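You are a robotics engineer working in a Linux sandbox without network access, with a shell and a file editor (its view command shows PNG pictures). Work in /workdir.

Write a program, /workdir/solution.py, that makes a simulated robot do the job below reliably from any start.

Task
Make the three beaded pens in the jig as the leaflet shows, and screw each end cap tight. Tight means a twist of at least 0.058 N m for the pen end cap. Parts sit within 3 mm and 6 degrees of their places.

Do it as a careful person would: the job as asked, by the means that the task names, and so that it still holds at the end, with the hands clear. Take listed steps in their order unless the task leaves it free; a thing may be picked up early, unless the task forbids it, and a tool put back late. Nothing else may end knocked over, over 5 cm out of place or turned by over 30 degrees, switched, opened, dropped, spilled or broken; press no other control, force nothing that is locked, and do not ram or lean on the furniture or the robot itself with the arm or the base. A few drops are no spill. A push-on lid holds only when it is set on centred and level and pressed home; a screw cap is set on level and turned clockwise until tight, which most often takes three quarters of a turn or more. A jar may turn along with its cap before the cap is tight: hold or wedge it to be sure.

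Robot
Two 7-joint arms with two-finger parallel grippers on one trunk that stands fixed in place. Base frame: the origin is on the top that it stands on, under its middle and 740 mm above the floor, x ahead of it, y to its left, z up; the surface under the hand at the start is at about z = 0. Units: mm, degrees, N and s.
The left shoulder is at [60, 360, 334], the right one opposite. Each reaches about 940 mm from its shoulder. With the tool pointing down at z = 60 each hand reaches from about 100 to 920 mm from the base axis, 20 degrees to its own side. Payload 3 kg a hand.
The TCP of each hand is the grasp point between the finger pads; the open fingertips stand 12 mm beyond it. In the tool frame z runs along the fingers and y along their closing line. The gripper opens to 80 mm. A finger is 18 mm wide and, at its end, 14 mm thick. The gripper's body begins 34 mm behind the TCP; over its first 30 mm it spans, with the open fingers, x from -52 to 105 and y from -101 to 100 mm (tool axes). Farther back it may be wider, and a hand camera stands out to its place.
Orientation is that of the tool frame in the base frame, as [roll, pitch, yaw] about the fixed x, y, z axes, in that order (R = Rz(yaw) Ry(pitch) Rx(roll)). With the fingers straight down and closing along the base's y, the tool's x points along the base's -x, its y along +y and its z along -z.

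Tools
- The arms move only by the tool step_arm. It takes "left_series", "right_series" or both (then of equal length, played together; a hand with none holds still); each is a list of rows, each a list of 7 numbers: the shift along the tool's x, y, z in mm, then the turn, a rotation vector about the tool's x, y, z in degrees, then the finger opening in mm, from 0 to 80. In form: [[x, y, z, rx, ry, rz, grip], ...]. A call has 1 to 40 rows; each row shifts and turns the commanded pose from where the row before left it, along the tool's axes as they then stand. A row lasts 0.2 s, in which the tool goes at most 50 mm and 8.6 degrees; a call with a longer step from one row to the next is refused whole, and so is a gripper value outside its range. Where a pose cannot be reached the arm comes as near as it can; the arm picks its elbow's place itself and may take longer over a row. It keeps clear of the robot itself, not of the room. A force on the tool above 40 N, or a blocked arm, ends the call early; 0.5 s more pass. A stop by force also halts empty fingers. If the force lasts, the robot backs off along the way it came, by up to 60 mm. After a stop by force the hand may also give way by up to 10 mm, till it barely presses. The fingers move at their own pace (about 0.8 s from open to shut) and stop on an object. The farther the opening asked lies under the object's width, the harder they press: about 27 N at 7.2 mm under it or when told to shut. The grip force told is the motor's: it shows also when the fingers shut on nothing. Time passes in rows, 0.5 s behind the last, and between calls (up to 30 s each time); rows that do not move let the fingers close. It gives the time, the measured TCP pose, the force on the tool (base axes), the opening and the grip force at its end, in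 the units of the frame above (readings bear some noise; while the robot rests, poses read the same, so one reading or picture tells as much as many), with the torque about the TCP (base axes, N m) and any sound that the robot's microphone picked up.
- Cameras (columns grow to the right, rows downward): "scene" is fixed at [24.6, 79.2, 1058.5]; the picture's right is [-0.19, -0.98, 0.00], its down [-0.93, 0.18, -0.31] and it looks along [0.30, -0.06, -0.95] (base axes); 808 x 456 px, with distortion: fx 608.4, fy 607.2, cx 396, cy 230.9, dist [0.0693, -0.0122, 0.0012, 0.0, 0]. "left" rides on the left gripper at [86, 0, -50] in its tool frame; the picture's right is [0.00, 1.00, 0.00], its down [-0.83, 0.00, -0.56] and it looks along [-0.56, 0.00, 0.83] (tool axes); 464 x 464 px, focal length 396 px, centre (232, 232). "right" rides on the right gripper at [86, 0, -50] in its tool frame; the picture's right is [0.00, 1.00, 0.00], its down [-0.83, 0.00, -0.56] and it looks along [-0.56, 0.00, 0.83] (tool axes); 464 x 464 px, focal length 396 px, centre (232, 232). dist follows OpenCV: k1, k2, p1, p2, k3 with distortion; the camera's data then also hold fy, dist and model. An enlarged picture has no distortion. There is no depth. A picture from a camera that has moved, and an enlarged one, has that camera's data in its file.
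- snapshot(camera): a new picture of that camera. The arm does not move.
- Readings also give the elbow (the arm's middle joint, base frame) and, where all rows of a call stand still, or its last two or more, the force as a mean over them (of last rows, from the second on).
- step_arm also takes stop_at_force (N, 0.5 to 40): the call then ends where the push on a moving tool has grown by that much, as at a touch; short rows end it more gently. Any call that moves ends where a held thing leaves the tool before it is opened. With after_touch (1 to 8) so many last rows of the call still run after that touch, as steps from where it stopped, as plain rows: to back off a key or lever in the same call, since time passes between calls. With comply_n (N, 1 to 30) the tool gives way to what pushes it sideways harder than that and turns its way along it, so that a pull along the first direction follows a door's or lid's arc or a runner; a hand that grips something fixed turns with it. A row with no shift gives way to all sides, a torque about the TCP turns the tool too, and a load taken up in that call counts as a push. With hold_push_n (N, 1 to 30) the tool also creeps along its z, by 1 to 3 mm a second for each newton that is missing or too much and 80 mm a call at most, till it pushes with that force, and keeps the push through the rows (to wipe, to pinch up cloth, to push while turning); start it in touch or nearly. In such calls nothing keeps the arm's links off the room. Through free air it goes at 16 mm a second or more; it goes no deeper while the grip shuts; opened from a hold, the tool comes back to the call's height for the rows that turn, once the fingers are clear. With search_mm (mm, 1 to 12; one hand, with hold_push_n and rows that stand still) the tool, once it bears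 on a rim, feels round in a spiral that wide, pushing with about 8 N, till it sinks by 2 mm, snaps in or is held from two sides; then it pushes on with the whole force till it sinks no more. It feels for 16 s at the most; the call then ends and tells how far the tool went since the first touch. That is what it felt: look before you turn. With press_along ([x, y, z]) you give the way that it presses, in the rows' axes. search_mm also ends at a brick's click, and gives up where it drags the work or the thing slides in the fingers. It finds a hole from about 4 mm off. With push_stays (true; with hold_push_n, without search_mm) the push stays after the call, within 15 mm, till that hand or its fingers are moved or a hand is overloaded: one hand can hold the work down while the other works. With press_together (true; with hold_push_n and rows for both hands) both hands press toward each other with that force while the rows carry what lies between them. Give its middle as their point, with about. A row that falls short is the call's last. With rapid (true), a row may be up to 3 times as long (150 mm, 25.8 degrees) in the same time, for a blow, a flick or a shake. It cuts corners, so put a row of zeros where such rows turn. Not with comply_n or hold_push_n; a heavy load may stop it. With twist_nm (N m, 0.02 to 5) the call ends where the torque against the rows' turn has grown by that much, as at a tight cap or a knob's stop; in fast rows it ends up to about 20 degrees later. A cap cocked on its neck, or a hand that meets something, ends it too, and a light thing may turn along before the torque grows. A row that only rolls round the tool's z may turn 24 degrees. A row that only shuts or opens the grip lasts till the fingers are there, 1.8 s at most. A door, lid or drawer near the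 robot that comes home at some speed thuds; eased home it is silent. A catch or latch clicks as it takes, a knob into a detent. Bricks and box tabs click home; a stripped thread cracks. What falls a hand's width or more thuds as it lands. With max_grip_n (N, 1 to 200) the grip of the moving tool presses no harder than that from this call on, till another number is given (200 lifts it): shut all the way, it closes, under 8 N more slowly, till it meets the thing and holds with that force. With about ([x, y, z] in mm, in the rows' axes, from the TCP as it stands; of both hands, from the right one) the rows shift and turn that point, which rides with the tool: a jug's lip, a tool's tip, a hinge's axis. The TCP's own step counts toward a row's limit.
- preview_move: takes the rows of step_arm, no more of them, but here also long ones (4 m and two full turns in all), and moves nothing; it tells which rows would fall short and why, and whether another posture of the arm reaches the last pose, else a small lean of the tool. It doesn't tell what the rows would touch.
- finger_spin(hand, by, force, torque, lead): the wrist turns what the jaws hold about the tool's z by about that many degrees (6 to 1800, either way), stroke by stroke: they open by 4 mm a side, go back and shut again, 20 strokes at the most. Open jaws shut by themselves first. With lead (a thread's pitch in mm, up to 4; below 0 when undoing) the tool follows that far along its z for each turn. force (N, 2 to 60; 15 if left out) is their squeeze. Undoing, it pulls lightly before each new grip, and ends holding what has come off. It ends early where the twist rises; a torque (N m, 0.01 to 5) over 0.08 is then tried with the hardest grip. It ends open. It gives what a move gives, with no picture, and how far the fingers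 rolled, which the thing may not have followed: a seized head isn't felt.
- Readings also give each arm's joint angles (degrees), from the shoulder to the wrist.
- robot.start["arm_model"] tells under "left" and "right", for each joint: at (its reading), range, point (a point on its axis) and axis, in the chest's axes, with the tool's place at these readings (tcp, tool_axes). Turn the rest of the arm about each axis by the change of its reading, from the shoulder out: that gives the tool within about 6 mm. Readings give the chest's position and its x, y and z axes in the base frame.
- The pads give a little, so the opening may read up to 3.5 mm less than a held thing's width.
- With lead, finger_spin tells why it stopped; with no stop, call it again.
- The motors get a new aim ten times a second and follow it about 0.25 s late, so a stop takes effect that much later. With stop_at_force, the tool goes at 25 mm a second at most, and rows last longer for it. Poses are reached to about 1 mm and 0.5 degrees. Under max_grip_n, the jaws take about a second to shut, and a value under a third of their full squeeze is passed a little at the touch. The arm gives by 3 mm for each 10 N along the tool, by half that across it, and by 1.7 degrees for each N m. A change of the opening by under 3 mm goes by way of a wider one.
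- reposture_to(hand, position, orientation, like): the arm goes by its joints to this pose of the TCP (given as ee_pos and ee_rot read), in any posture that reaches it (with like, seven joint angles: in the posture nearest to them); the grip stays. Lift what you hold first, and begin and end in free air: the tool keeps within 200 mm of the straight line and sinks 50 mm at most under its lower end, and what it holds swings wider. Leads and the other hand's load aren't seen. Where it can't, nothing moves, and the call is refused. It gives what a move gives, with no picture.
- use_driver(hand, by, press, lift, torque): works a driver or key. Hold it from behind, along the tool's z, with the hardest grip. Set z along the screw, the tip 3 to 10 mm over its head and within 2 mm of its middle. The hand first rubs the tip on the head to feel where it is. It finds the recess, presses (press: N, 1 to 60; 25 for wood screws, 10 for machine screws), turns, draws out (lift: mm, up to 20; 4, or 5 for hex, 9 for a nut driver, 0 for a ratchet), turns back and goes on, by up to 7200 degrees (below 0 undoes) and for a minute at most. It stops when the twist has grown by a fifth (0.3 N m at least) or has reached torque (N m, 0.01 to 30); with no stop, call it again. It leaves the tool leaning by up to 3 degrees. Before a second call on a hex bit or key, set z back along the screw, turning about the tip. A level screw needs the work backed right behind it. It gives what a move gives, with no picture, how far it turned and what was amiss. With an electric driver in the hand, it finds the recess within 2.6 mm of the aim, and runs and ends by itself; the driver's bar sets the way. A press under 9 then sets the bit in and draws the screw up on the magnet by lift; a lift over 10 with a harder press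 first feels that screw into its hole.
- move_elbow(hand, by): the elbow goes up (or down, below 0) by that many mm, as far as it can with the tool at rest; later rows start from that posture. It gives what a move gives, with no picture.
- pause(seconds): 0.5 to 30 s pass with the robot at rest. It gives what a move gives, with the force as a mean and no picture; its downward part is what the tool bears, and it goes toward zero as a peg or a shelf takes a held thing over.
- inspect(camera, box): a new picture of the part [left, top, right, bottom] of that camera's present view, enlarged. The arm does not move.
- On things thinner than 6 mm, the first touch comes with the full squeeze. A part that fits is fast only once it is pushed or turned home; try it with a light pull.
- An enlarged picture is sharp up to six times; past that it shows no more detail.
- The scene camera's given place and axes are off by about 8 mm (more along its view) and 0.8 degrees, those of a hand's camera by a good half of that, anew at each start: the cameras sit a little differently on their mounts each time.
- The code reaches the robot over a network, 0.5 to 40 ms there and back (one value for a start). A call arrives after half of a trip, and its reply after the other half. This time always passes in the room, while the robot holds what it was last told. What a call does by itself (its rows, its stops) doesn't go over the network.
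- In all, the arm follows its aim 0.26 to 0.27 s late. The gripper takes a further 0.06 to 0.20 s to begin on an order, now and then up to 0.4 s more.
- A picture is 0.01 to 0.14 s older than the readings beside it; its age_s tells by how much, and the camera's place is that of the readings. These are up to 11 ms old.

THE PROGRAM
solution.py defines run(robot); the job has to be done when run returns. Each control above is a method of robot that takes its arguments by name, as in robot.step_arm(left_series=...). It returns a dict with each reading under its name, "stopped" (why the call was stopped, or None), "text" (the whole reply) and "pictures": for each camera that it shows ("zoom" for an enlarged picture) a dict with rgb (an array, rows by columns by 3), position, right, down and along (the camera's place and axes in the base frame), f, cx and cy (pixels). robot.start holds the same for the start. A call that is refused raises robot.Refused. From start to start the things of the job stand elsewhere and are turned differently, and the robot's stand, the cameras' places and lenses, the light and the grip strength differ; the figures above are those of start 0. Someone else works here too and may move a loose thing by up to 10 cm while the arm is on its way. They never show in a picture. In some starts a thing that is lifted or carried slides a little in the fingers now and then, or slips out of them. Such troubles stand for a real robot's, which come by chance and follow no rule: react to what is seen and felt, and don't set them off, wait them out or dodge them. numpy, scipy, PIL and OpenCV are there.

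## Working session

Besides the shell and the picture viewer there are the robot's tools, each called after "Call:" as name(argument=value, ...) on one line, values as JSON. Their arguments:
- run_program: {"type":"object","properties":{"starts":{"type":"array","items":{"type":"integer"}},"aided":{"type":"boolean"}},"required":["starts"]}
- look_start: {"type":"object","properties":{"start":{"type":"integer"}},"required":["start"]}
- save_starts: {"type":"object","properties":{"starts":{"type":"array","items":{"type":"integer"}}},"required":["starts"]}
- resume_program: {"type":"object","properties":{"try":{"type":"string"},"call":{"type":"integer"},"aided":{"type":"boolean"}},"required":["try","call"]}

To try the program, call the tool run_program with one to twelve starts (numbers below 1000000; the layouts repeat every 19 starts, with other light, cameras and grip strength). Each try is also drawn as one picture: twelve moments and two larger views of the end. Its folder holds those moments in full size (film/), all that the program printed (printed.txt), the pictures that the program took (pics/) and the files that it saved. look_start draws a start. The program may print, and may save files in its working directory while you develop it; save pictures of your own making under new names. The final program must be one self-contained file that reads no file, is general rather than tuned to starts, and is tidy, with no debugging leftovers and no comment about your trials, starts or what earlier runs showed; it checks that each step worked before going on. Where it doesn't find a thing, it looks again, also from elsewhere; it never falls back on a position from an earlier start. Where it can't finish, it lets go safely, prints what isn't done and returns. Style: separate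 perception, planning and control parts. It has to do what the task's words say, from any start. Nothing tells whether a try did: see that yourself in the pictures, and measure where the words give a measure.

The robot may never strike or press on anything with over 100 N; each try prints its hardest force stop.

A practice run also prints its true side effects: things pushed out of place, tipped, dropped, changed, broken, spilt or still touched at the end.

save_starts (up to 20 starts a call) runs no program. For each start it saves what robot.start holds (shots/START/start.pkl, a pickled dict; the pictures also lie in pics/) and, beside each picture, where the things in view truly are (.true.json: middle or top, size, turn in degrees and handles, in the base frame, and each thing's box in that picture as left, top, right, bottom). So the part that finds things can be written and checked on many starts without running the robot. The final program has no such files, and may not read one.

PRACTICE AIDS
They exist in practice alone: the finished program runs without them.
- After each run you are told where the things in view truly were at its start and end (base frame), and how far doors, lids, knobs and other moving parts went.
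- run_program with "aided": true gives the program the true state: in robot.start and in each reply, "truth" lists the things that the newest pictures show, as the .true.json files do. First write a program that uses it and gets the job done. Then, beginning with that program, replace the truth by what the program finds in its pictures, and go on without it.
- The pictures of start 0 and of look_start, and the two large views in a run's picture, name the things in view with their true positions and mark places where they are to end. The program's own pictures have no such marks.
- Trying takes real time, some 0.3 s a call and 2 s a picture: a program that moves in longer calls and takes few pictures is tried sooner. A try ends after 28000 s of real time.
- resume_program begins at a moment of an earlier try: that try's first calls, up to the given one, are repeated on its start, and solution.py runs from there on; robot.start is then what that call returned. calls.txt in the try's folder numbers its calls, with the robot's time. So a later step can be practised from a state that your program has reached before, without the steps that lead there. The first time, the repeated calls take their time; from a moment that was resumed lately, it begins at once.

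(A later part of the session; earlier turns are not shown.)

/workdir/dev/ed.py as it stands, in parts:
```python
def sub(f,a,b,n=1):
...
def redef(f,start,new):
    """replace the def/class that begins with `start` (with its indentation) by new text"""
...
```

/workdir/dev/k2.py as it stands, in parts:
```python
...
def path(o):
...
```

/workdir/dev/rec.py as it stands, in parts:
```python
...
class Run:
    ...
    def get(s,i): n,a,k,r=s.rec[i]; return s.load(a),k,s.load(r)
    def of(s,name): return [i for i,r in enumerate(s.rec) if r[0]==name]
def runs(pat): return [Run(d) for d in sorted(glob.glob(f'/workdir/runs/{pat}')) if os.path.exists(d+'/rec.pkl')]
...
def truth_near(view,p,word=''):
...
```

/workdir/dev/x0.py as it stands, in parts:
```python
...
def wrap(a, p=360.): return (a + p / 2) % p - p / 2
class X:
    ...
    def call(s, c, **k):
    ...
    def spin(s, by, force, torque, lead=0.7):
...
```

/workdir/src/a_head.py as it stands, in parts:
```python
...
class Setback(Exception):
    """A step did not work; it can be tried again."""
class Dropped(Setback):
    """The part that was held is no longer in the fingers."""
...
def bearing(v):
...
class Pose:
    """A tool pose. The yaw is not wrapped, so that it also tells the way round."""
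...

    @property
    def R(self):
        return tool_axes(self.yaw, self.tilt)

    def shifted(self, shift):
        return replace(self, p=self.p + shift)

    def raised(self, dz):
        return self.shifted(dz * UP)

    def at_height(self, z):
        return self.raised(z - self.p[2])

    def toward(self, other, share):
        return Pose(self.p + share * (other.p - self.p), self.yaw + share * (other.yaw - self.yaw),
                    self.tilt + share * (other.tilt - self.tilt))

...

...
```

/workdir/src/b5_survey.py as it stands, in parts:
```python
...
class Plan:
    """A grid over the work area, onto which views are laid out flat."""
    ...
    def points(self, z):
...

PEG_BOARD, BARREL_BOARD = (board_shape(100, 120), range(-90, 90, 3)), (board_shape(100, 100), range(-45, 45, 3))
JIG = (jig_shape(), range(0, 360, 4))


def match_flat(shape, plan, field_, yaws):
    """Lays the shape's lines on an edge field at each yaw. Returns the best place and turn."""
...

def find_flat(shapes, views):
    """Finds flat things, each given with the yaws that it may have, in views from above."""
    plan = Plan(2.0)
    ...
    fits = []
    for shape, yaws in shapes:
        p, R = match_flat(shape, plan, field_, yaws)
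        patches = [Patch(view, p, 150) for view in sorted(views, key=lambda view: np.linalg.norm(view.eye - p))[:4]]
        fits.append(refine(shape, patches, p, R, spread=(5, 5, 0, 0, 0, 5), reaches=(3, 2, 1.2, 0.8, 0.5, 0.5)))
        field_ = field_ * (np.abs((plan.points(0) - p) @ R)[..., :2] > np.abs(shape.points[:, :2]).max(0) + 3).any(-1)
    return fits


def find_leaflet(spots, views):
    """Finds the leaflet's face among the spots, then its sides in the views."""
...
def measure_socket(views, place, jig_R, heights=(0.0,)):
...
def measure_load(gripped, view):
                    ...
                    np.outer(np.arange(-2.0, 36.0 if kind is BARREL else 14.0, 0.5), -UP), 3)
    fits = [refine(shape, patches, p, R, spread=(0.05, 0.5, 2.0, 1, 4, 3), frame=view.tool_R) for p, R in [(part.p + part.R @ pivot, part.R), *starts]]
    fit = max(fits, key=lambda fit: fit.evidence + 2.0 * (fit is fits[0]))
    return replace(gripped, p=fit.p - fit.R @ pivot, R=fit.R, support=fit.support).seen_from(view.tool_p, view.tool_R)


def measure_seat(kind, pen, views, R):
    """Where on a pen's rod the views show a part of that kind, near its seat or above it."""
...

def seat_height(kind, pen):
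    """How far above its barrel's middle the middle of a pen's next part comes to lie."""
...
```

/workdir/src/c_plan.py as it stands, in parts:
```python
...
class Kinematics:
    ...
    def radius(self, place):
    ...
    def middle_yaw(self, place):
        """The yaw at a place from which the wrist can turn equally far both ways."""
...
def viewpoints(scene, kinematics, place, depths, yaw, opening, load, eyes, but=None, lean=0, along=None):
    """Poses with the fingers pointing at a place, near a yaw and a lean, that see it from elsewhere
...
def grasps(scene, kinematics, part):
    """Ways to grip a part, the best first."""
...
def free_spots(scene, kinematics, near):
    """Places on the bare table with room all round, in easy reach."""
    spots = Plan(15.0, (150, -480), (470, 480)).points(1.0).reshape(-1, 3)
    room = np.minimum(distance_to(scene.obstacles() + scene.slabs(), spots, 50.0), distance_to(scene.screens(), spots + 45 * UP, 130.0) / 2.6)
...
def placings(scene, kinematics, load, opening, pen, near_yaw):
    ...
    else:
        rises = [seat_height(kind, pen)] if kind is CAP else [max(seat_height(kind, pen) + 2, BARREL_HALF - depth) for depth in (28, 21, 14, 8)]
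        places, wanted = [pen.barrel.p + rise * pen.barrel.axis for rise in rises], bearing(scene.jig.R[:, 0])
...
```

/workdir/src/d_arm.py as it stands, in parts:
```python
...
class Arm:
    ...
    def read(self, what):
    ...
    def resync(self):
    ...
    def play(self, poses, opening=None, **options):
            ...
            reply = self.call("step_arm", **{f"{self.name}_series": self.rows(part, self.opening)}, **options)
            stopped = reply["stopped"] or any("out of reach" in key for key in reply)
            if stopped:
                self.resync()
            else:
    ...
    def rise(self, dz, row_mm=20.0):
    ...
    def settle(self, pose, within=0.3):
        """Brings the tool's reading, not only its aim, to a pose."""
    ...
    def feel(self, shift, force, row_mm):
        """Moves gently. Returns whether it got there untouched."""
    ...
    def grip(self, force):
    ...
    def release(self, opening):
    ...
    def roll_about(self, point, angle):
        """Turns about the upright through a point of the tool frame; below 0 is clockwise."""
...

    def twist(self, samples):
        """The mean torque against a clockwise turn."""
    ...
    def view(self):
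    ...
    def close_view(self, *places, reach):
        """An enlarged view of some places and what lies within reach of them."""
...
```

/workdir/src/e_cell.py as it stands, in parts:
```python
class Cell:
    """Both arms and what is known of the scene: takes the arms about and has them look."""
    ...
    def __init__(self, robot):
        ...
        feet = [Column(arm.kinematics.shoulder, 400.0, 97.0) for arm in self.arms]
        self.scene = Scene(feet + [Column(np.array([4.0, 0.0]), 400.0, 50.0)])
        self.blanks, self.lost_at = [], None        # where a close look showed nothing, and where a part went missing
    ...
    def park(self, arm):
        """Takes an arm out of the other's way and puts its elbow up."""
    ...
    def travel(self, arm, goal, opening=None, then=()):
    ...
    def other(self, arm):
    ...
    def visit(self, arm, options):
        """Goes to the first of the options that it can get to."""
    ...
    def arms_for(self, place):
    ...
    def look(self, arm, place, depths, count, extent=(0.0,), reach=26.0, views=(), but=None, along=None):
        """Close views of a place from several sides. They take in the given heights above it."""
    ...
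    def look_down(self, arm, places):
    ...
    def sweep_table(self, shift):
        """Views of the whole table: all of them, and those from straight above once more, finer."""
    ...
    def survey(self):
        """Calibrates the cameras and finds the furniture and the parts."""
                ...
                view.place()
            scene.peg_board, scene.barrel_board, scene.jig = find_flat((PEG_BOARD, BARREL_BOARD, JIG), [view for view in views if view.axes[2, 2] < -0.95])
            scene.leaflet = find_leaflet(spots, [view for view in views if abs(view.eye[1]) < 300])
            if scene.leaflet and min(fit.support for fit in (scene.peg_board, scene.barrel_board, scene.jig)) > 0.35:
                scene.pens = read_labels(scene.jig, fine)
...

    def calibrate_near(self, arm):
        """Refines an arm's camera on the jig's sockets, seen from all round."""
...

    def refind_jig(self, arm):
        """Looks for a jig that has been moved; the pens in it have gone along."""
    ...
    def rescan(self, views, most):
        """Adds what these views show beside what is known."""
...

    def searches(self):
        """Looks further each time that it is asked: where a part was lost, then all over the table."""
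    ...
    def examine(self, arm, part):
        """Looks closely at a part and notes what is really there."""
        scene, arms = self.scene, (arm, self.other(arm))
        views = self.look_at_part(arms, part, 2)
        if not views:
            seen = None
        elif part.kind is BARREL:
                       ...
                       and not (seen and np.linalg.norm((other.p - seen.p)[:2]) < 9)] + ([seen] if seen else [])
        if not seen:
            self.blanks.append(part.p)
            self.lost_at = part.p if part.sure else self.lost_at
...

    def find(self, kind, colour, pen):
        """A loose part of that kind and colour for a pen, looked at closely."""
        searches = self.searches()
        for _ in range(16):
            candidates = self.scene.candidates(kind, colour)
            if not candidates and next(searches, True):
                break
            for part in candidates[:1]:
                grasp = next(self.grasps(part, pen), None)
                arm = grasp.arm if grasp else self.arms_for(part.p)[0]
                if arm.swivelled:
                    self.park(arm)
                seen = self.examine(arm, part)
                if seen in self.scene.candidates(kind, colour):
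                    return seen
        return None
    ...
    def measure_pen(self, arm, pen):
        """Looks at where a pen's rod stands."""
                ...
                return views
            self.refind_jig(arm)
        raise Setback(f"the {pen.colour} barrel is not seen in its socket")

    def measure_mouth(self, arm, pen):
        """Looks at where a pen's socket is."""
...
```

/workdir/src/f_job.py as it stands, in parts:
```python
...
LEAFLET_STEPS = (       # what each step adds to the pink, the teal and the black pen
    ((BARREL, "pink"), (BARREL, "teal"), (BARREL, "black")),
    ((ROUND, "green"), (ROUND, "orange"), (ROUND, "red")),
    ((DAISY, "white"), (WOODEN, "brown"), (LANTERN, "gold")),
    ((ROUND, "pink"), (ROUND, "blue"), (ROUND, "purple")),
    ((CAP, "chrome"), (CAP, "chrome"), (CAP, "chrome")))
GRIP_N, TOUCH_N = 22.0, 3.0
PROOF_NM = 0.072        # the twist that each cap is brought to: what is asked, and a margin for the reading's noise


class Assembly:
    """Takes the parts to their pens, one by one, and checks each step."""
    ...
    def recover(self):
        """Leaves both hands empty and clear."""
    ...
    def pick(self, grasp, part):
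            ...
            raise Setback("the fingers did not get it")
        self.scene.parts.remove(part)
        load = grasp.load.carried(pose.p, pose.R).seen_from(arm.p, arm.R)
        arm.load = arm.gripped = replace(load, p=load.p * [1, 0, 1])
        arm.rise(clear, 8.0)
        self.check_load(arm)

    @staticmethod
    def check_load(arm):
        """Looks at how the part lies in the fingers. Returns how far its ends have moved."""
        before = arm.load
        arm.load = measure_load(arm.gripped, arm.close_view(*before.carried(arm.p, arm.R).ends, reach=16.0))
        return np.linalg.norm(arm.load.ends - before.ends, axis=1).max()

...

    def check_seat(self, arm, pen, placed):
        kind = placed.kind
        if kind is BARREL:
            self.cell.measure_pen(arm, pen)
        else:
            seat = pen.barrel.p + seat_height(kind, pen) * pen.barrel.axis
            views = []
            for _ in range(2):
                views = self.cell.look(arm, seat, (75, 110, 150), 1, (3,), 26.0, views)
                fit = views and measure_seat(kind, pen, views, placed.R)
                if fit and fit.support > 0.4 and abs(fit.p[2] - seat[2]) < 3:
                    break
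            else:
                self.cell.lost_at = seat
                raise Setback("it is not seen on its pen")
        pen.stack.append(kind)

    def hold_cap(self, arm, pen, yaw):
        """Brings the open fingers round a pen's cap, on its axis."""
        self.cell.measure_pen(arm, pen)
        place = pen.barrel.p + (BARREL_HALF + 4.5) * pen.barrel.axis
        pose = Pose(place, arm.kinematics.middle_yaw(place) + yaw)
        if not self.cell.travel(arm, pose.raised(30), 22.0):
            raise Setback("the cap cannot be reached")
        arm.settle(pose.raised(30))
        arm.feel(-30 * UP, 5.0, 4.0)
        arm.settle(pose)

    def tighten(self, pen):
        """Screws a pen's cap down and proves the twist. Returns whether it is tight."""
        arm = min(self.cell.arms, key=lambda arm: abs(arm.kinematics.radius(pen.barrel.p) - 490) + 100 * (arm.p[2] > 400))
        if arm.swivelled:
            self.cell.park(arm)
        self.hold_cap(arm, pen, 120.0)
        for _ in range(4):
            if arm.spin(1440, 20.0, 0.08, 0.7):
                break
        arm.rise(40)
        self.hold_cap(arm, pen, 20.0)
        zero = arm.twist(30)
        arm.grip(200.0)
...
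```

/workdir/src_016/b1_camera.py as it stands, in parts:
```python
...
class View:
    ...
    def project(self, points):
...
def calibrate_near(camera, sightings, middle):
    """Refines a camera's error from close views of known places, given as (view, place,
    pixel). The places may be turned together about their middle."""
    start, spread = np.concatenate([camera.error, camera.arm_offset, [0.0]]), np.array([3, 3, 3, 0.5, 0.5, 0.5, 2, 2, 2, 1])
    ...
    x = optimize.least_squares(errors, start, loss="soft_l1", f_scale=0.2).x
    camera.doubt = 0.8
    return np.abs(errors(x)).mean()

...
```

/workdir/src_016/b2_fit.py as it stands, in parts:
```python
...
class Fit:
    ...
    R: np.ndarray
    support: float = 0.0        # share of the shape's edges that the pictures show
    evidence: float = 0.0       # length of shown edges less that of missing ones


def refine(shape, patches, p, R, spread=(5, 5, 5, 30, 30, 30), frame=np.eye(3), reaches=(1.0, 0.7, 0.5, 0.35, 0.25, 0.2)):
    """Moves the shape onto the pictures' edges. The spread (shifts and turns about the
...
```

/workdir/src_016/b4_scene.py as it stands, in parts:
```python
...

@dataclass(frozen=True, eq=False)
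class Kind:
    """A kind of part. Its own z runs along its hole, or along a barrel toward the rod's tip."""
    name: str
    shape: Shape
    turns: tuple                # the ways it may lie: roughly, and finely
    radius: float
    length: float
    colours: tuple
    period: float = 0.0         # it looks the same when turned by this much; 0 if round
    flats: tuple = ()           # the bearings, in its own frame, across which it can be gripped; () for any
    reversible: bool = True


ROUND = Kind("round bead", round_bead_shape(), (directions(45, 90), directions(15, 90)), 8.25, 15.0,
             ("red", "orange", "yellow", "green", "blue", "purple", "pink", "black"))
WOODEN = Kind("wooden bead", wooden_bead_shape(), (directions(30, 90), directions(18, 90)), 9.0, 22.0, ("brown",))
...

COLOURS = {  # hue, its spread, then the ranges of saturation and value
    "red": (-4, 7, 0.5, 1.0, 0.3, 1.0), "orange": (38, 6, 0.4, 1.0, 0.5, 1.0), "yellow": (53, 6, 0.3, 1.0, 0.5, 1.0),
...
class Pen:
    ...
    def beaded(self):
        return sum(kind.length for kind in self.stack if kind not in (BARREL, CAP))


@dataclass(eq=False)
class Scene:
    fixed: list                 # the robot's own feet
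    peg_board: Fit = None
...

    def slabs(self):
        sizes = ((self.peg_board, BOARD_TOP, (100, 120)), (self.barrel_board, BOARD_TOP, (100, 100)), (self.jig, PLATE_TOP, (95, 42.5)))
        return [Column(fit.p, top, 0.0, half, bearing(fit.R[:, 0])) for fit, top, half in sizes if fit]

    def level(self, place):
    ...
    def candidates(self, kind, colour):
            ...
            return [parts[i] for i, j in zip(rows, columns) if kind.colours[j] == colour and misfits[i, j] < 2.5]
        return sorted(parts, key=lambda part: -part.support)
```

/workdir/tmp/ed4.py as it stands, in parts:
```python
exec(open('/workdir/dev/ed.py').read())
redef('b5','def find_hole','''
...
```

```bash
cd /workdir && cp -r src src_019 && cat > tmp/e1.py <<'EOF'
import sys; sys.path.insert(0,'/workdir/dev')
from ed import *
# perception
sub('b5','''    fits = [refine(shape, patches, p, R, spread=(0.05, 0.5, 2.0, 1, 4, 3), frame=view.tool_R) for p, R in [(part.p + part.R @ pivot, part.R), *starts]]
    fit = max(fits, key=lambda fit: fit.evidence + 2.0 * (fit is fits[0]))
''','''    kept = refine(shape, patches, part.p + part.R @ pivot, part.R, spread=(0.05, 0.5, 2.0, 1, 0.5, 3), frame=view.tool_R)
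    slid = best_fit(shape, patches, starts, spread=(0.05, 0.5, 2.0, 1, 4, 3), frame=view.tool_R)
    fit = slid if slid.evidence > kept.evidence + 7 + 0.2 * abs(kept.evidence) else kept
''')
redef('b5','def measure_seat','''
def measure_seat(kind, barrel, seat, views, turns, highest):
    """Where on a barrel's rod the views show a part of that kind: at its seat, or up to so far above."""
    patches = [Patch(view, barrel.p + (seat + 4) * barrel.axis, 26) for view in views]
    shifts = np.array([rise * barrel.axis + shift for rise in np.arange(-2.0, highest, 0.7) for shift in shift_grid(1.5, 0.5, [0.0])])
    starts = search(kind.shape, patches, barrel.p + seat * barrel.axis, turns, shifts, 3)
    return best_fit(kind.shape, patches, starts, spread=(0.7, 0.7, 3, 2, 2, 8))
''')
redef('b5','def seat_height','')
sub('b4','''        return sum(kind.length for kind in self.stack if kind not in (BARREL, CAP))
''','''        return sum(kind.length for kind in self.stack if kind not in (BARREL, CAP))

    def seat(self, kind, below=None):
        """How far above the barrel's middle a part's middle lies, on top of all or of so many parts."""
        return BARREL_HALF + 1.0 if kind is CAP else COLLAR_TOP + sum(bead.length for bead in self.stack[1:below]) + kind.length / 2
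''')
sub('c','''rises = [seat_height(kind, pen)] if kind is CAP else [max(seat_height(kind, pen) + 2, BARREL_HALF - depth) for depth in (28, 21, 14, 8)]''',
 '''rises = [max(pen.seat(kind) + 2, BARREL_HALF - depth) for depth in (28, 21, 14, 8)]''')
sub('c','Plan(15.0, (150, -480), (470, 480))','Plan(15.0, (200, -480), (470, 480))')
sub('b4','''    support: float = 0.0

    @property
    def axis''','''    support: float = 0.0
    examined: bool = False      # whether it has been seen from close by

    @property
    def axis''')
sub('b4','''    def slabs(self):
        sizes = ((self.peg_board, BOARD_TOP, (100, 120)), (self.barrel_board, BOARD_TOP, (100, 100)), (self.jig, PLATE_TOP, (95, 42.5)))
        return [Column(fit.p, top, 0.0, half, bearing(fit.R[:, 0])) for fit, top, half in sizes if fit]
''','''    @property
    def flats(self):
        return [self.peg_board, self.barrel_board, self.jig]

    def slabs(self):
        return [Column(fit.p, model.top, 0.0, model.half, bearing(fit.R[:, 0])) for fit, model in zip(self.flats, FLATS) if fit]

    def shift(self, index, new):
        """Notes that one of the flat things has been moved, with what stands on it."""
        old, slab = self.flats[index], self.slabs()[index]
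        for part in self.parts + [pen.barrel for pen in self.pens if pen.barrel]:
            if slab.distance(part.p * [1, 1, 0]) < 0:
                moved = part.seen_from(old.p, old.R).carried(new.p, new.R)
                part.p, part.R = moved.p, moved.R
        old.p, old.R = new.p, new.R
''')
sub('b4','''COLOURS = {''','''
@dataclass(frozen=True, eq=False)
class Flat:
    """A flat piece of furniture: its looks, the yaws that it may have, and its size."""
    shape: Shape
    yaws: range
    half: tuple
    top: float


PEG_BOARD = Flat(board_shape(100, 120), range(-90, 90, 3), (100, 120), BOARD_TOP)
BARREL_BOARD = Flat(board_shape(100, 100), range(-45, 45, 3), (100, 100), BOARD_TOP)
JIG = Flat(jig_shape(), range(0, 360, 4), (95, 42.5), PLATE_TOP)
FLATS = (PEG_BOARD, BARREL_BOARD, JIG)

COLOURS = {''')
sub('b5','''PEG_BOARD, BARREL_BOARD = (board_shape(100, 120), range(-90, 90, 3)), (board_shape(100, 100), range(-45, 45, 3))
JIG = (jig_shape(), range(0, 360, 4))


''','')
sub('b5','''def find_flat(shapes, views):
    """Finds flat things, each given with the yaws that it may have, in views from above."""''','''def find_flat(models, views):
    """Finds flat things in views from above."""''')
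sub('b5','''    for shape, yaws in shapes:
        p, R = match_flat(shape, plan, field_, yaws)''','''    for model in models:
        p, R = match_flat(model.shape, plan, field_, model.yaws)''')
sub('b5','fits.append(refine(shape, patches, p, R, spread=(5, 5, 0,','fits.append(refine(model.shape, patches, p, R, spread=(5, 5, 0,')
sub('b5','> np.abs(shape.points[:, :2]).max(0) + 3).any(-1)','> np.add(model.half, 3)).any(-1)')
sub('b5','def find_leaflet(','''def is_gone(model, fit, views):
    """Whether the views clearly miss a flat thing's edges where they were."""
    now = judge(model.shape, [Patch(view, fit.p, 150) for view in views], fit.p, fit.R, reach=1.2)
    return now.support < 0.25 and now.evidence < -10


def find_leaflet(''')
sub('b4','''        return sorted(parts, key=lambda part: -part.support)
''','''        return sorted(parts, key=lambda part: -part.support)

    def lookalikes(self, colour):
        """The small parts of about that colour which have only been seen from afar."""
        parts = [part for part in self.parts if part.kind is not BARREL and not part.examined and colour_misfit(part.hsv, colour) < 2.5]
        return sorted(parts, key=lambda part: part.support)
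''')
# arm
sub('d','''            stopped = reply["stopped"] or any("out of reach" in key for key in reply)
            if stopped:
                self.resync()''','''            stopped = reply["stopped"] or any("out of reach" in key for key in reply)
            if stopped:
                self.resync()''')
redef('d','def twist(','''
    def wrench(self, angle, twist):
        """Turns what it grips clockwise, by that angle at the most. Returns whether it met that twist."""
        rows = [[0.0, 0.0, 0.0, 0.0, 0.0, angle / 10, 0.0]] * 10
        reply = self.call("step_arm", **{f"{self.name}_series": rows}, twist_nm=twist)
        self.resync()
        return any(word in (reply["stopped"] or "") for word in ("twist", "torque"))

    def burden(self):
        """The weight that the hand bears."""
        return -self.call("pause", seconds=0.5)[f"{self.name}_mean force"][2]
''')
# cell
sub('e','Column(np.array([4.0, 0.0]), 400.0, 50.0)','Column(np.array([4.0, 0.0]), 400.0, 70.0)')
sub('e','''            scene.peg_board, scene.barrel_board, scene.jig = find_flat((PEG_BOARD, BARREL_BOARD, JIG), [''','''            scene.peg_board, scene.barrel_board, scene.jig = find_flat(FLATS, [''')
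sub('e','for fit in (scene.peg_board, scene.barrel_board, scene.jig)) > 0.35','for fit in scene.flats) > 0.35')
redef('e','def calibrate_near','''
    def sight_sockets(self, arm):
        """Close views of the jig's sockets from all round, each with the socket's place and pixel.
        There are none if the jig is not where it was."""
        scene, sightings = self.scene, []
        sockets = [scene.socket(pen) for pen in scene.pens]
        for depth, tilt, yaw in self.CLOSE_UPS:
            yaw = arm.kinematics.middle_yaw(sockets[1]) + arm.kinematics.sense * yaw
            if self.visit(arm, viewpoints(scene, arm.kinematics, sockets[1], (depth, depth + 60), yaw, arm.width, None, [], lean=tilt)):
                views = [(arm.close_view(place - 10 * UP, reach=32.0), place) for place in filter(arm.faces, sockets)]
                fits = [measure_socket([view], place, scene.jig.R) for view, place in views]
                if len(fits) > 1 and max(fit.support for fit in fits) < 0.2:
                    return []
                sightings += [(view, place, view.project(fit.p)) for (view, place), fit in zip(views, fits) if fit.support > 0.35]
        return sightings

    def calibrate_near(self, arm):
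        """Refines an arm's camera on the jig's sockets."""
        for _ in range(3):
            sightings = self.sight_sockets(arm)
            if len(sightings) >= 8 and calibrate_near(arm.camera, sightings, self.scene.socket(self.scene.pens[1])):
                return
            self.refind(arm, JIG)
        raise Setback("the jig's sockets are not seen")
''')
sub('b1','''    pixel). The places may be turned together about their middle."""''','''    pixel). The places may be turned together about their middle. Returns whether they agree."""''')
sub('b1','''    camera.doubt = 0.8
    return np.abs(errors(x)).mean()''','''    agree = np.abs(errors(x)).mean() < 0.6
    errors(x if agree else start)
    camera.doubt = 0.8 if agree else camera.doubt
    return agree''')
redef('e','def refind_jig','''
    def refind(self, arm, model):
        """Looks for a flat thing that may have been moved."""
        old = self.scene.flats[FLATS.index(model)]
        arm.rise(max(0.0, 200.0 - arm.p[2]))
        views = self.look_down(arm, old.p + np.array([[0, 60, 0], [0, -60, 0]]))
        for new in find_flat([model], views) if views else []:
            if new.support > 0.3 and np.linalg.norm(new.p - old.p) < 150:
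                self.scene.shift(FLATS.index(model), new)
''')
sub('e','self.refind_jig(arm)','self.refind(arm, JIG)',0)
redef('e','def searches','''
    def search_near(self, place):
        """Looks round a place where a part went missing; what it lay on may have been moved."""
        arm = self.arms_for(place)[0]
        views = self.look_down(arm, place * [1, 1, 0] + np.array([[0, 50, 0], [0, -50, 0]]))
        for model, fit in zip(FLATS, self.scene.flats):
            if views and is_gone(model, fit, views):
                self.refind(arm, model)
        self.rescan(views, 8)

    def searches(self, colour):
        """Looks further each time that it is asked: where a part was lost, more closely at what has
        its colour, and all over the table."""
        for shift in (None, (0, 0, 0), (35, -45, 0), (-35, 45, 0)):
            if shift:
                fine = self.sweep_table(shift)[1]
                self.scene.parts = [part for part in self.scene.parts if part.sure]
                self.rescan(fine, 40)
                self.blanks = []
                yield
            if self.lost_at is not None:
                place, self.lost_at = self.lost_at, None
                self.search_near(place)
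                yield
            for part in self.scene.lookalikes(colour)[:4]:
                self.examine(self.arms_for(part.p)[0], part)
                yield
''')
redef('e','def find(','''
    def find(self, kind, colour, pen):
        """A loose part of that kind and colour for a pen, looked at closely."""
        searches = self.searches(colour)
        for _ in range(30):
            candidates = self.scene.candidates(kind, colour)
            if candidates:
                grasp = next(self.grasps(candidates[0], pen), None)
                seen = self.examine(grasp.arm if grasp else self.arms_for(candidates[0].p)[0], candidates[0])
                if seen in self.scene.candidates(kind, colour):
                    return seen
            elif next(searches, True):
                break
        return None
''')
sub('e','''        scene, arms = self.scene, (arm, self.other(arm))
        views''','''        scene, arms = self.scene, (arm, self.other(arm))
        if arm.swivelled:
            self.park(arm)
        views''')
sub('e','''        if not seen:
            self.blanks.append(part.p)''','''        if seen:
            seen.examined = True
        else:
            self.blanks.append(part.p)''')
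sub('e','''    def measure_mouth(''','''    def measure_seat(self, arm, pen, kind, below, turns, highest):
        """Looks at how a part sits on a pen, on top of so many others."""
        seat, views = pen.seat(kind, below), []
        place = pen.barrel.p + seat * pen.barrel.axis
        for _ in range(3):
            views = self.look(arm, place, (75, 110, 150), 1 + (len(turns) > 5), (3,), 26.0, views)
            fit = views and measure_seat(kind, pen.barrel, seat, views, turns, highest)
            if fit and fit.support > 0.4:
                return replace(fit, p=fit.p - place)
        return None

    def measure_mouth(''')
# job
sub('f','''PROOF_NM = 0.072        # the twist that each cap is brought to: what is asked, and a margin for the reading's noise
''','')
sub('f','''        self.scene.parts.remove(part)
        load = grasp.load.carried(pose.p, pose.R).seen_from(arm.p, arm.R)
        arm.load = arm.gripped = replace(load, p=load.p * [1, 0, 1])
        arm.rise(clear, 8.0)
        self.check_load(arm)
''','''        load = grasp.load.carried(pose.p, pose.R).seen_from(arm.p, arm.R)
        for lift in (7.0, clear - 7.0):
            arm.rise(lift, 8.0)
            if arm.burden() > 0.6:
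                arm.feel((pose.p[2] - arm.p[2]) * UP, 5.0, 2.0)
                arm.release(grasp.opening)
                raise Setback("it sticks to its board")
        self.scene.parts.remove(part)
        arm.load = arm.gripped = replace(load, p=load.p * [1, 0, 1])
        self.check_load(arm)
''')
s=open('/workdir/src/f_job.py').read()
s=s[:s.index('    def check_seat(')]+'''    def check_seat(self, arm, pen, placed):
        kind = placed.kind
        if kind is BARREL:
            self.cell.measure_pen(arm, pen)
        else:
            fit = self.cell.measure_seat(arm, pen, kind, None, spun([placed.R], (-12, -6, 0, 6, 12) if kind.period else (0,)), 12.0)
            if not fit or abs(fit.p[2]) > (5.0 if kind is CAP else 3.0):
                self.cell.lost_at = pen.barrel.p
                raise Setback("it is not seen on its pen")
        pen.stack.append(kind)


class Finishing:
    """Screws a pen's cap tight and leaves the pen square in the jig."""
    SEAT_NM, PROOF_NM = 0.05, 0.072     # the twists at which a cap has come down, and to which it is then brought
    CAP_HOLD, BARREL_PLAY = BARREL_HALF + 6.5, 8.0

    def __init__(self, cell, pen):
        self.cell, self.pen = cell, pen
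        self.arm = min(cell.arms, key=lambda arm: abs(arm.kinematics.radius(pen.barrel.p) - 490) + 100 * (arm.p[2] > 400))
        self.middle_yaw = self.arm.kinematics.middle_yaw(pen.barrel.p)

    def hold(self, rise, yaw, width):
        """Brings the open fingers round the pen, so far above its barrel's middle."""
        arm, barrel = self.arm, self.pen.barrel
        pose, above = (Pose(barrel.p + height * barrel.axis, yaw) for height in (rise, self.CAP_HOLD + 25))
        if arm.swivelled:
            self.cell.park(arm)
        if not self.cell.travel(arm, above, width + 9.0, then=[pose]):
            raise Setback("the pen cannot be reached")
        arm.settle(above)
        if not arm.feel(pose.p - above.p, 5.0, 4.0) and arm.p[2] > pose.p[2] + 2.5:
            raise Setback("the fingers met something")
        arm.settle(pose)

    def hold_cap(self, yaw):
        self.cell.measure_pen(self.arm, self.pen)
        self.hold(self.CAP_HOLD, self.middle_yaw + yaw, 2 * CAP.radius)

    def leave(self):
        self.arm.release(self.arm.width + 9.0 * (self.arm.opening == 0))
        self.arm.rise(self.pen.barrel.p[2] + self.CAP_HOLD + 35 - self.arm.p[2])

    def screw_down(self):
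        """Runs the cap down its thread, and backs it off again if it binds too high."""
        self.hold_cap(120.0)
        seated = any(self.arm.spin(1440, 20.0, self.SEAT_NM, 0.7) for _ in range(3))
        self.leave()
        fit = self.cell.measure_seat(self.arm, self.pen, CAP, None, [np.eye(3)], 12.0)
        if not fit:
            self.pen.stack.remove(CAP)
            self.cell.lost_at = self.pen.barrel.p
            raise Dropped("it is no longer on its pen")
        if seated and fit.p[2] > 1.6:
            self.hold_cap(-120.0)
            self.arm.spin(-200, 20.0, 0.08, -0.7)
            self.leave()
        if not seated or fit.p[2] > 1.6:
            raise Setback("it does not run down its thread")

    def prove(self):
        """Twists the cap in strokes too short for the barrel to turn over in its socket, till two have met the twist."""
        arm, met = self.arm, 0
        self.hold_cap(70.0)
        for _ in range(7):
            arm.grip(200.0)
            met += arm.wrench(22.0, self.PROOF_NM)
            arm.roll_about(np.zeros(3), 6.0)
            if met == 2:
                return
            arm.release(2 * CAP.radius + 9.0)
        raise Setback("it does not take the twist")

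    def true_bead(self, index):
        """Turns a bead that is not round in line with the barrel. It goes clockwise, where the socket holds the barrel."""
        arm, pen, kind = self.arm, self.pen, self.pen.stack[index]
        wanted = bearing(self.cell.scene.jig.R[:, 0]) - self.BARREL_PLAY
        for _ in range(5):
            fit = self.cell.measure_seat(arm, pen, kind, index, spun([np.eye(3)], np.arange(0.0, kind.period, 5.0)), 2.0)
            if not fit or abs(wrap(bearing(fit.R[:, 0]) - wanted, kind.period)) < 3.5:
                return
            angle = min((bearing(fit.R[:, 0]) - wanted) % kind.period, 110.0)
            start = self.middle_yaw + angle / 2
            self.cell.measure_pen(arm, pen)
            self.hold(pen.seat(kind, index) + 10.5, start + wrap(bearing(fit.R[:, 0]) + kind.flats[-1] - 90 - start, kind.period), 2 * kind.radius)
            arm.grip(10.0)
            arm.roll_about(np.zeros(3), -angle)
            self.leave()

    def true_up(self):
        """Turns the gripped pen to the end of its play in the socket, and from there to the middle."""
        self.arm.wrench(16.0, 0.02)
        for index, kind in enumerate(self.pen.stack):
            if kind.flats:
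                self.leave()
                self.true_bead(index)
                self.hold_cap(0.0)
                self.arm.grip(10.0)
        self.arm.roll_about(np.zeros(3), self.BARREL_PLAY + 0.5)
        self.leave()
        self.cell.measure_pen(self.arm, self.pen)
        if self.pen.barrel.lean > 1.0 or self.pen.barrel.p[2] > PLATE_TOP + BARREL_HALF + 2:
            raise Setback("the pen does not stand straight in its socket")


def tighten(assembly, pen):
    """Finishes a capped pen. Returns whether its cap is tight."""
    tight = False
    for _ in range(4):
        finishing = Finishing(assembly.cell, pen)
        try:
            if CAP not in pen.stack and not assembly.fit(pen, CAP, "chrome"):
                break
            if not tight:
                finishing.screw_down()
            finishing.prove()
            tight = True
            finishing.true_up()
            break
        except Setback as setback:
            print(f"the {pen.colour} pen's cap: {setback}")
            assembly.recover()
    return tight


def run(robot):
    cell = Cell(robot)
    assembly, undone = Assembly(cell), []
    try:
        cell.survey()
        for arm in cell.arms[::-1]:
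            cell.calibrate_near(arm)
        pens = sorted(cell.scene.pens, key=lambda pen: BARREL.colours.index(pen.colour))
        for count, step in enumerate(LEAFLET_STEPS):
            for pen, (kind, colour) in zip(pens, step):
                if len(pen.stack) < count or not assembly.fit(pen, kind, colour):
                    undone.append(f"the {colour} {kind.name} is not on the {pen.colour} pen")
                elif kind is CAP and not tighten(assembly, pen):
                    undone.append(f"the {pen.colour} pen's cap is not proved tight")
    except Setback as setback:
        undone.append(f"the pens are not finished, as {setback}")
        assembly.recover()
    for arm in cell.arms:
        cell.park(arm)
    print("Not done: " + "; ".join(undone) if undone else "The three pens are made and their caps are tight.")
'''
open('/workdir/src/f_job.py','w').write(s)
EOF
python3 tmp/e1.py && cat > dev/by.py <<'EOF'
import sys; sys.path.insert(0,'dev')
from rec import *
for r in runs('019_start*'):
    for i in r.of('measure_barrel'):
        a,k,res=r.get(i)
        if len(a)>4 and a[4]>50:
            views=a[0]
            for kind,w in ((DAISY,'daisy'),(LANTERN,'lantern')):
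                t=truth_near(views[0],res.p,w)
                if t and np.linalg.norm((t['centre']-res.p)[:2])<5:
                    t0=time.time(); out=[]
                    for vs in ([views[0]],[views[-1]],views):
                        f=measure_seat(kind,res,37.0,vs,spun([np.eye(3)],np.arange(0,kind.period,5.0)),2.0)
                        out.append('%.1f (%.2f)'%(wrap(bearing(f.R[:,0])-t['yaw'],kind.period),f.support))
                    print(r.dir[-2:],w,out,'%.1fs'%(time.time()-t0))
EOF
python3 dev/by.py; grep -h "measure_seat.*cap" runs/019*/log.txt | cut -c17-170 | head -20
```

```text
38 daisy ['0.1 (0.35)', '-0.8 (0.40)', '0.1 (0.37)'] 0.7s
38 daisy ['-0.1 (0.46)', '0.4 (0.39)', '0.3 (0.41)'] 0.7s
38 daisy ['0.1 (0.41)', '1.4 (0.37)', '0.5 (0.37)'] 0.6s
40 daisy ['-0.0 (0.44)', '1.1 (0.35)', '-0.3 (0.37)'] 0.6s
40 daisy ['0.1 (0.45)', '2.3 (0.37)', '0.8 (0.40)'] 0.6s
40 daisy ['0.4 (0.47)', '1.0 (0.44)', '0.4 (0.45)'] 0.6s
41 daisy ['-0.2 (0.42)', '-0.7 (0.38)', '-0.2 (0.40)'] 0.6s
41 daisy ['-1.1 (0.39)', '-0.3 (0.44)', '-0.2 (0.41)'] 0.8s
41 daisy ['1.3 (0.38)', '0.8 (0.44)', '0.9 (0.41)'] 0.6s
45 daisy ['1.3 (0.40)', '0.3 (0.40)', '0.7 (0.40)'] 0.7s
45 daisy ['0.2 (0.40)', '1.3 (0.36)', '0.9 (0.37)'] 0.6s
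45 daisy ['-0.5 (0.41)', '0.9 (0.39)', '0.3 (0.40)'] 0.7s
47 daisy ['-0.2 (0.48)', '0.6 (0.45)', '0.1 (0.46)'] 0.7s
47 daisy ['0.3 (0.45)', '-0.6 (0.46)', '-0.2 (0.45)'] 0.7s
47 daisy ['0.1 (0.47)', '0.4 (0.49)', '0.1 (0.49)'] 0.8s
48 daisy ['-0.5 (0.40)', '0.5 (0.46)', '0.1 (0.43)'] 0.6s
48 daisy ['-0.2 (0.43)', '0.6 (0.44)', '0.1 (0.43)'] 0.6s
48 daisy ['-0.8 (0.46)', '0.5 (0.50)', '-0.1 (0.47)'] 0.6s
51 daisy ['0.8 (0.36)', '0.3 (0.44)', '0.9 (0.38)'] 0.6s
51 daisy ['-0.1 (0.46)', '1.3 (0.34)', '0.3 (0.38)'] 0.6s
51 daisy ['1.1 (0.39)', '0.4 (0.43)', '0.5 (0.43)'] 0.5s
52 daisy ['0.4 (0.43)', '-0.6 (0.36)', '-0.1 (0.41)'] 0.6s
52 daisy ['2.0 (0.33)', '-0.2 (0.45)', '-0.0 (0.39)'] 0.6s
52 daisy ['0.7 (0.38)', '0.8 (0.44)', '0.7 (0.40)'] 0.6s
54 daisy ['-1.0 (0.44)', '0.3 (0.41)', '0.2 (0.43)'] 0.6s
54 daisy ['-0.3 (0.43)', '-0.9 (0.44)', '-0.8 (0.41)'] 0.5s
54 daisy ['0.4 (0.41)', '0.3 (0.45)', '0.3 (0.42)'] 0.5s
 measure_seat 0.1s 1v  [343.8  19.8 152.4] lean 0.3 yaw -41.8 sup 0.70 <end cap err [ 0.8 -0.2 -0.6] yaw 107 tilt 0>
 measure_seat 0.1s 1v  [343.6 -40.4 152.6] lean 0.5 yaw -163.7 sup 0.68 <end cap err [ 0.6 -0.4 -0.4] yaw -58 tilt 0>
 measure_seat 0.1s 1v  [ 343.6 -100.5  151.9] lean 0.2 yaw -38.1 sup 0.65 <end cap err [-0.4 -0.5 -1.1] yaw 170 tilt 0>
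3 measure_seat 0.1s 1v  [342.6  70.2 152.9] lean 0.6 yaw -42.4 sup 0.66 <end cap err [-0.4  0.2 -0.1] yaw 116 tilt 0>
2 measure_seat 0.1s 1v  [342.3  10.3 152.1] lean 0.4 yaw -157.3 sup 0.70 <end cap err [-0.7  0.3 -0.9] yaw 43 tilt 0>
2 measure_seat 0.1s 1v  [ 244.5 -104.7  152.4] lean 0.5 yaw -42.2 sup 0.71 <end cap err [-0.5 -0.7 -0.6] yaw -166 tilt 0>
1 measure_seat 0.1s 1v  [230.9 -46.5 152.6] lean 0.1 yaw -41.7 sup 0.73 <end cap err [-1.1 -0.5 -0.4] yaw 65 tilt 0>
8 measure_seat 0.1s 1v  [330.3  15.6 153.3] lean 0.4 yaw 58.6 sup 0.70 <end cap err [0.3 0.6 0.3] yaw 73 tilt 0>
7 measure_seat 0.1s 1v  [334.4 -44.  152.2] lean 0.5 yaw -45.6 sup 0.73 <end cap err [-0.6  0.  -0.8] yaw -142 tilt 0>
1 measure_seat 0.1s 1v  [293.  -29.  152.2] lean 0.6 yaw -42.1 sup 0.72 <end cap err [-0.   0.  -0.8] yaw -90 tilt 1>
5 measure_seat 0.1s 1v  [273.4 -35.7 152.6] lean 0.7 yaw -42.0 sup 0.65 <end cap err [-0.6  0.3 -0.4] yaw 18 tilt 0>
6 measure_seat 0.1s 1v  [ 278.3 -183.2  152.1] lean 0.4 yaw -157.2 sup 0.68 <end cap err [-0.7  0.8 -0.9] yaw -91 tilt 0>
 measure_seat 0.1s 1v  [343.6  69.4 152.1] lean 0.6 yaw -24.0 sup 0.67 <end cap err [ 0.6 -0.6 -0.9] yaw -107 tilt 0>
 measure_seat 0.1s 1v  [343.9   9.5 151.8] lean 0.7 yaw -42.0 sup 0.63 <end cap err [ 0.9 -0.5 -1.2] yaw 16 tilt 0>
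6 measure_seat 0.1s 1v  [340.9 -27.9 152.3] lean 2.5 yaw 46.1 sup 0.70 <end cap err [-0.1  0.1 -0.7] yaw -111 tilt 2>
4 measure_seat 0.1s 1v  [367.6 -79.4 152.6] lean 0.2 yaw -136.2 sup 0.70 <end cap err [-0.4 -0.4 -0.4] yaw -52 tilt 0>
7 measure_seat 0.1s 1v  [343.3 -78.4 152. ] lean 0.4 yaw 57.3 sup 0.65 <end cap err [ 0.3  1.6 -1. ] yaw 6 tilt 0>
```

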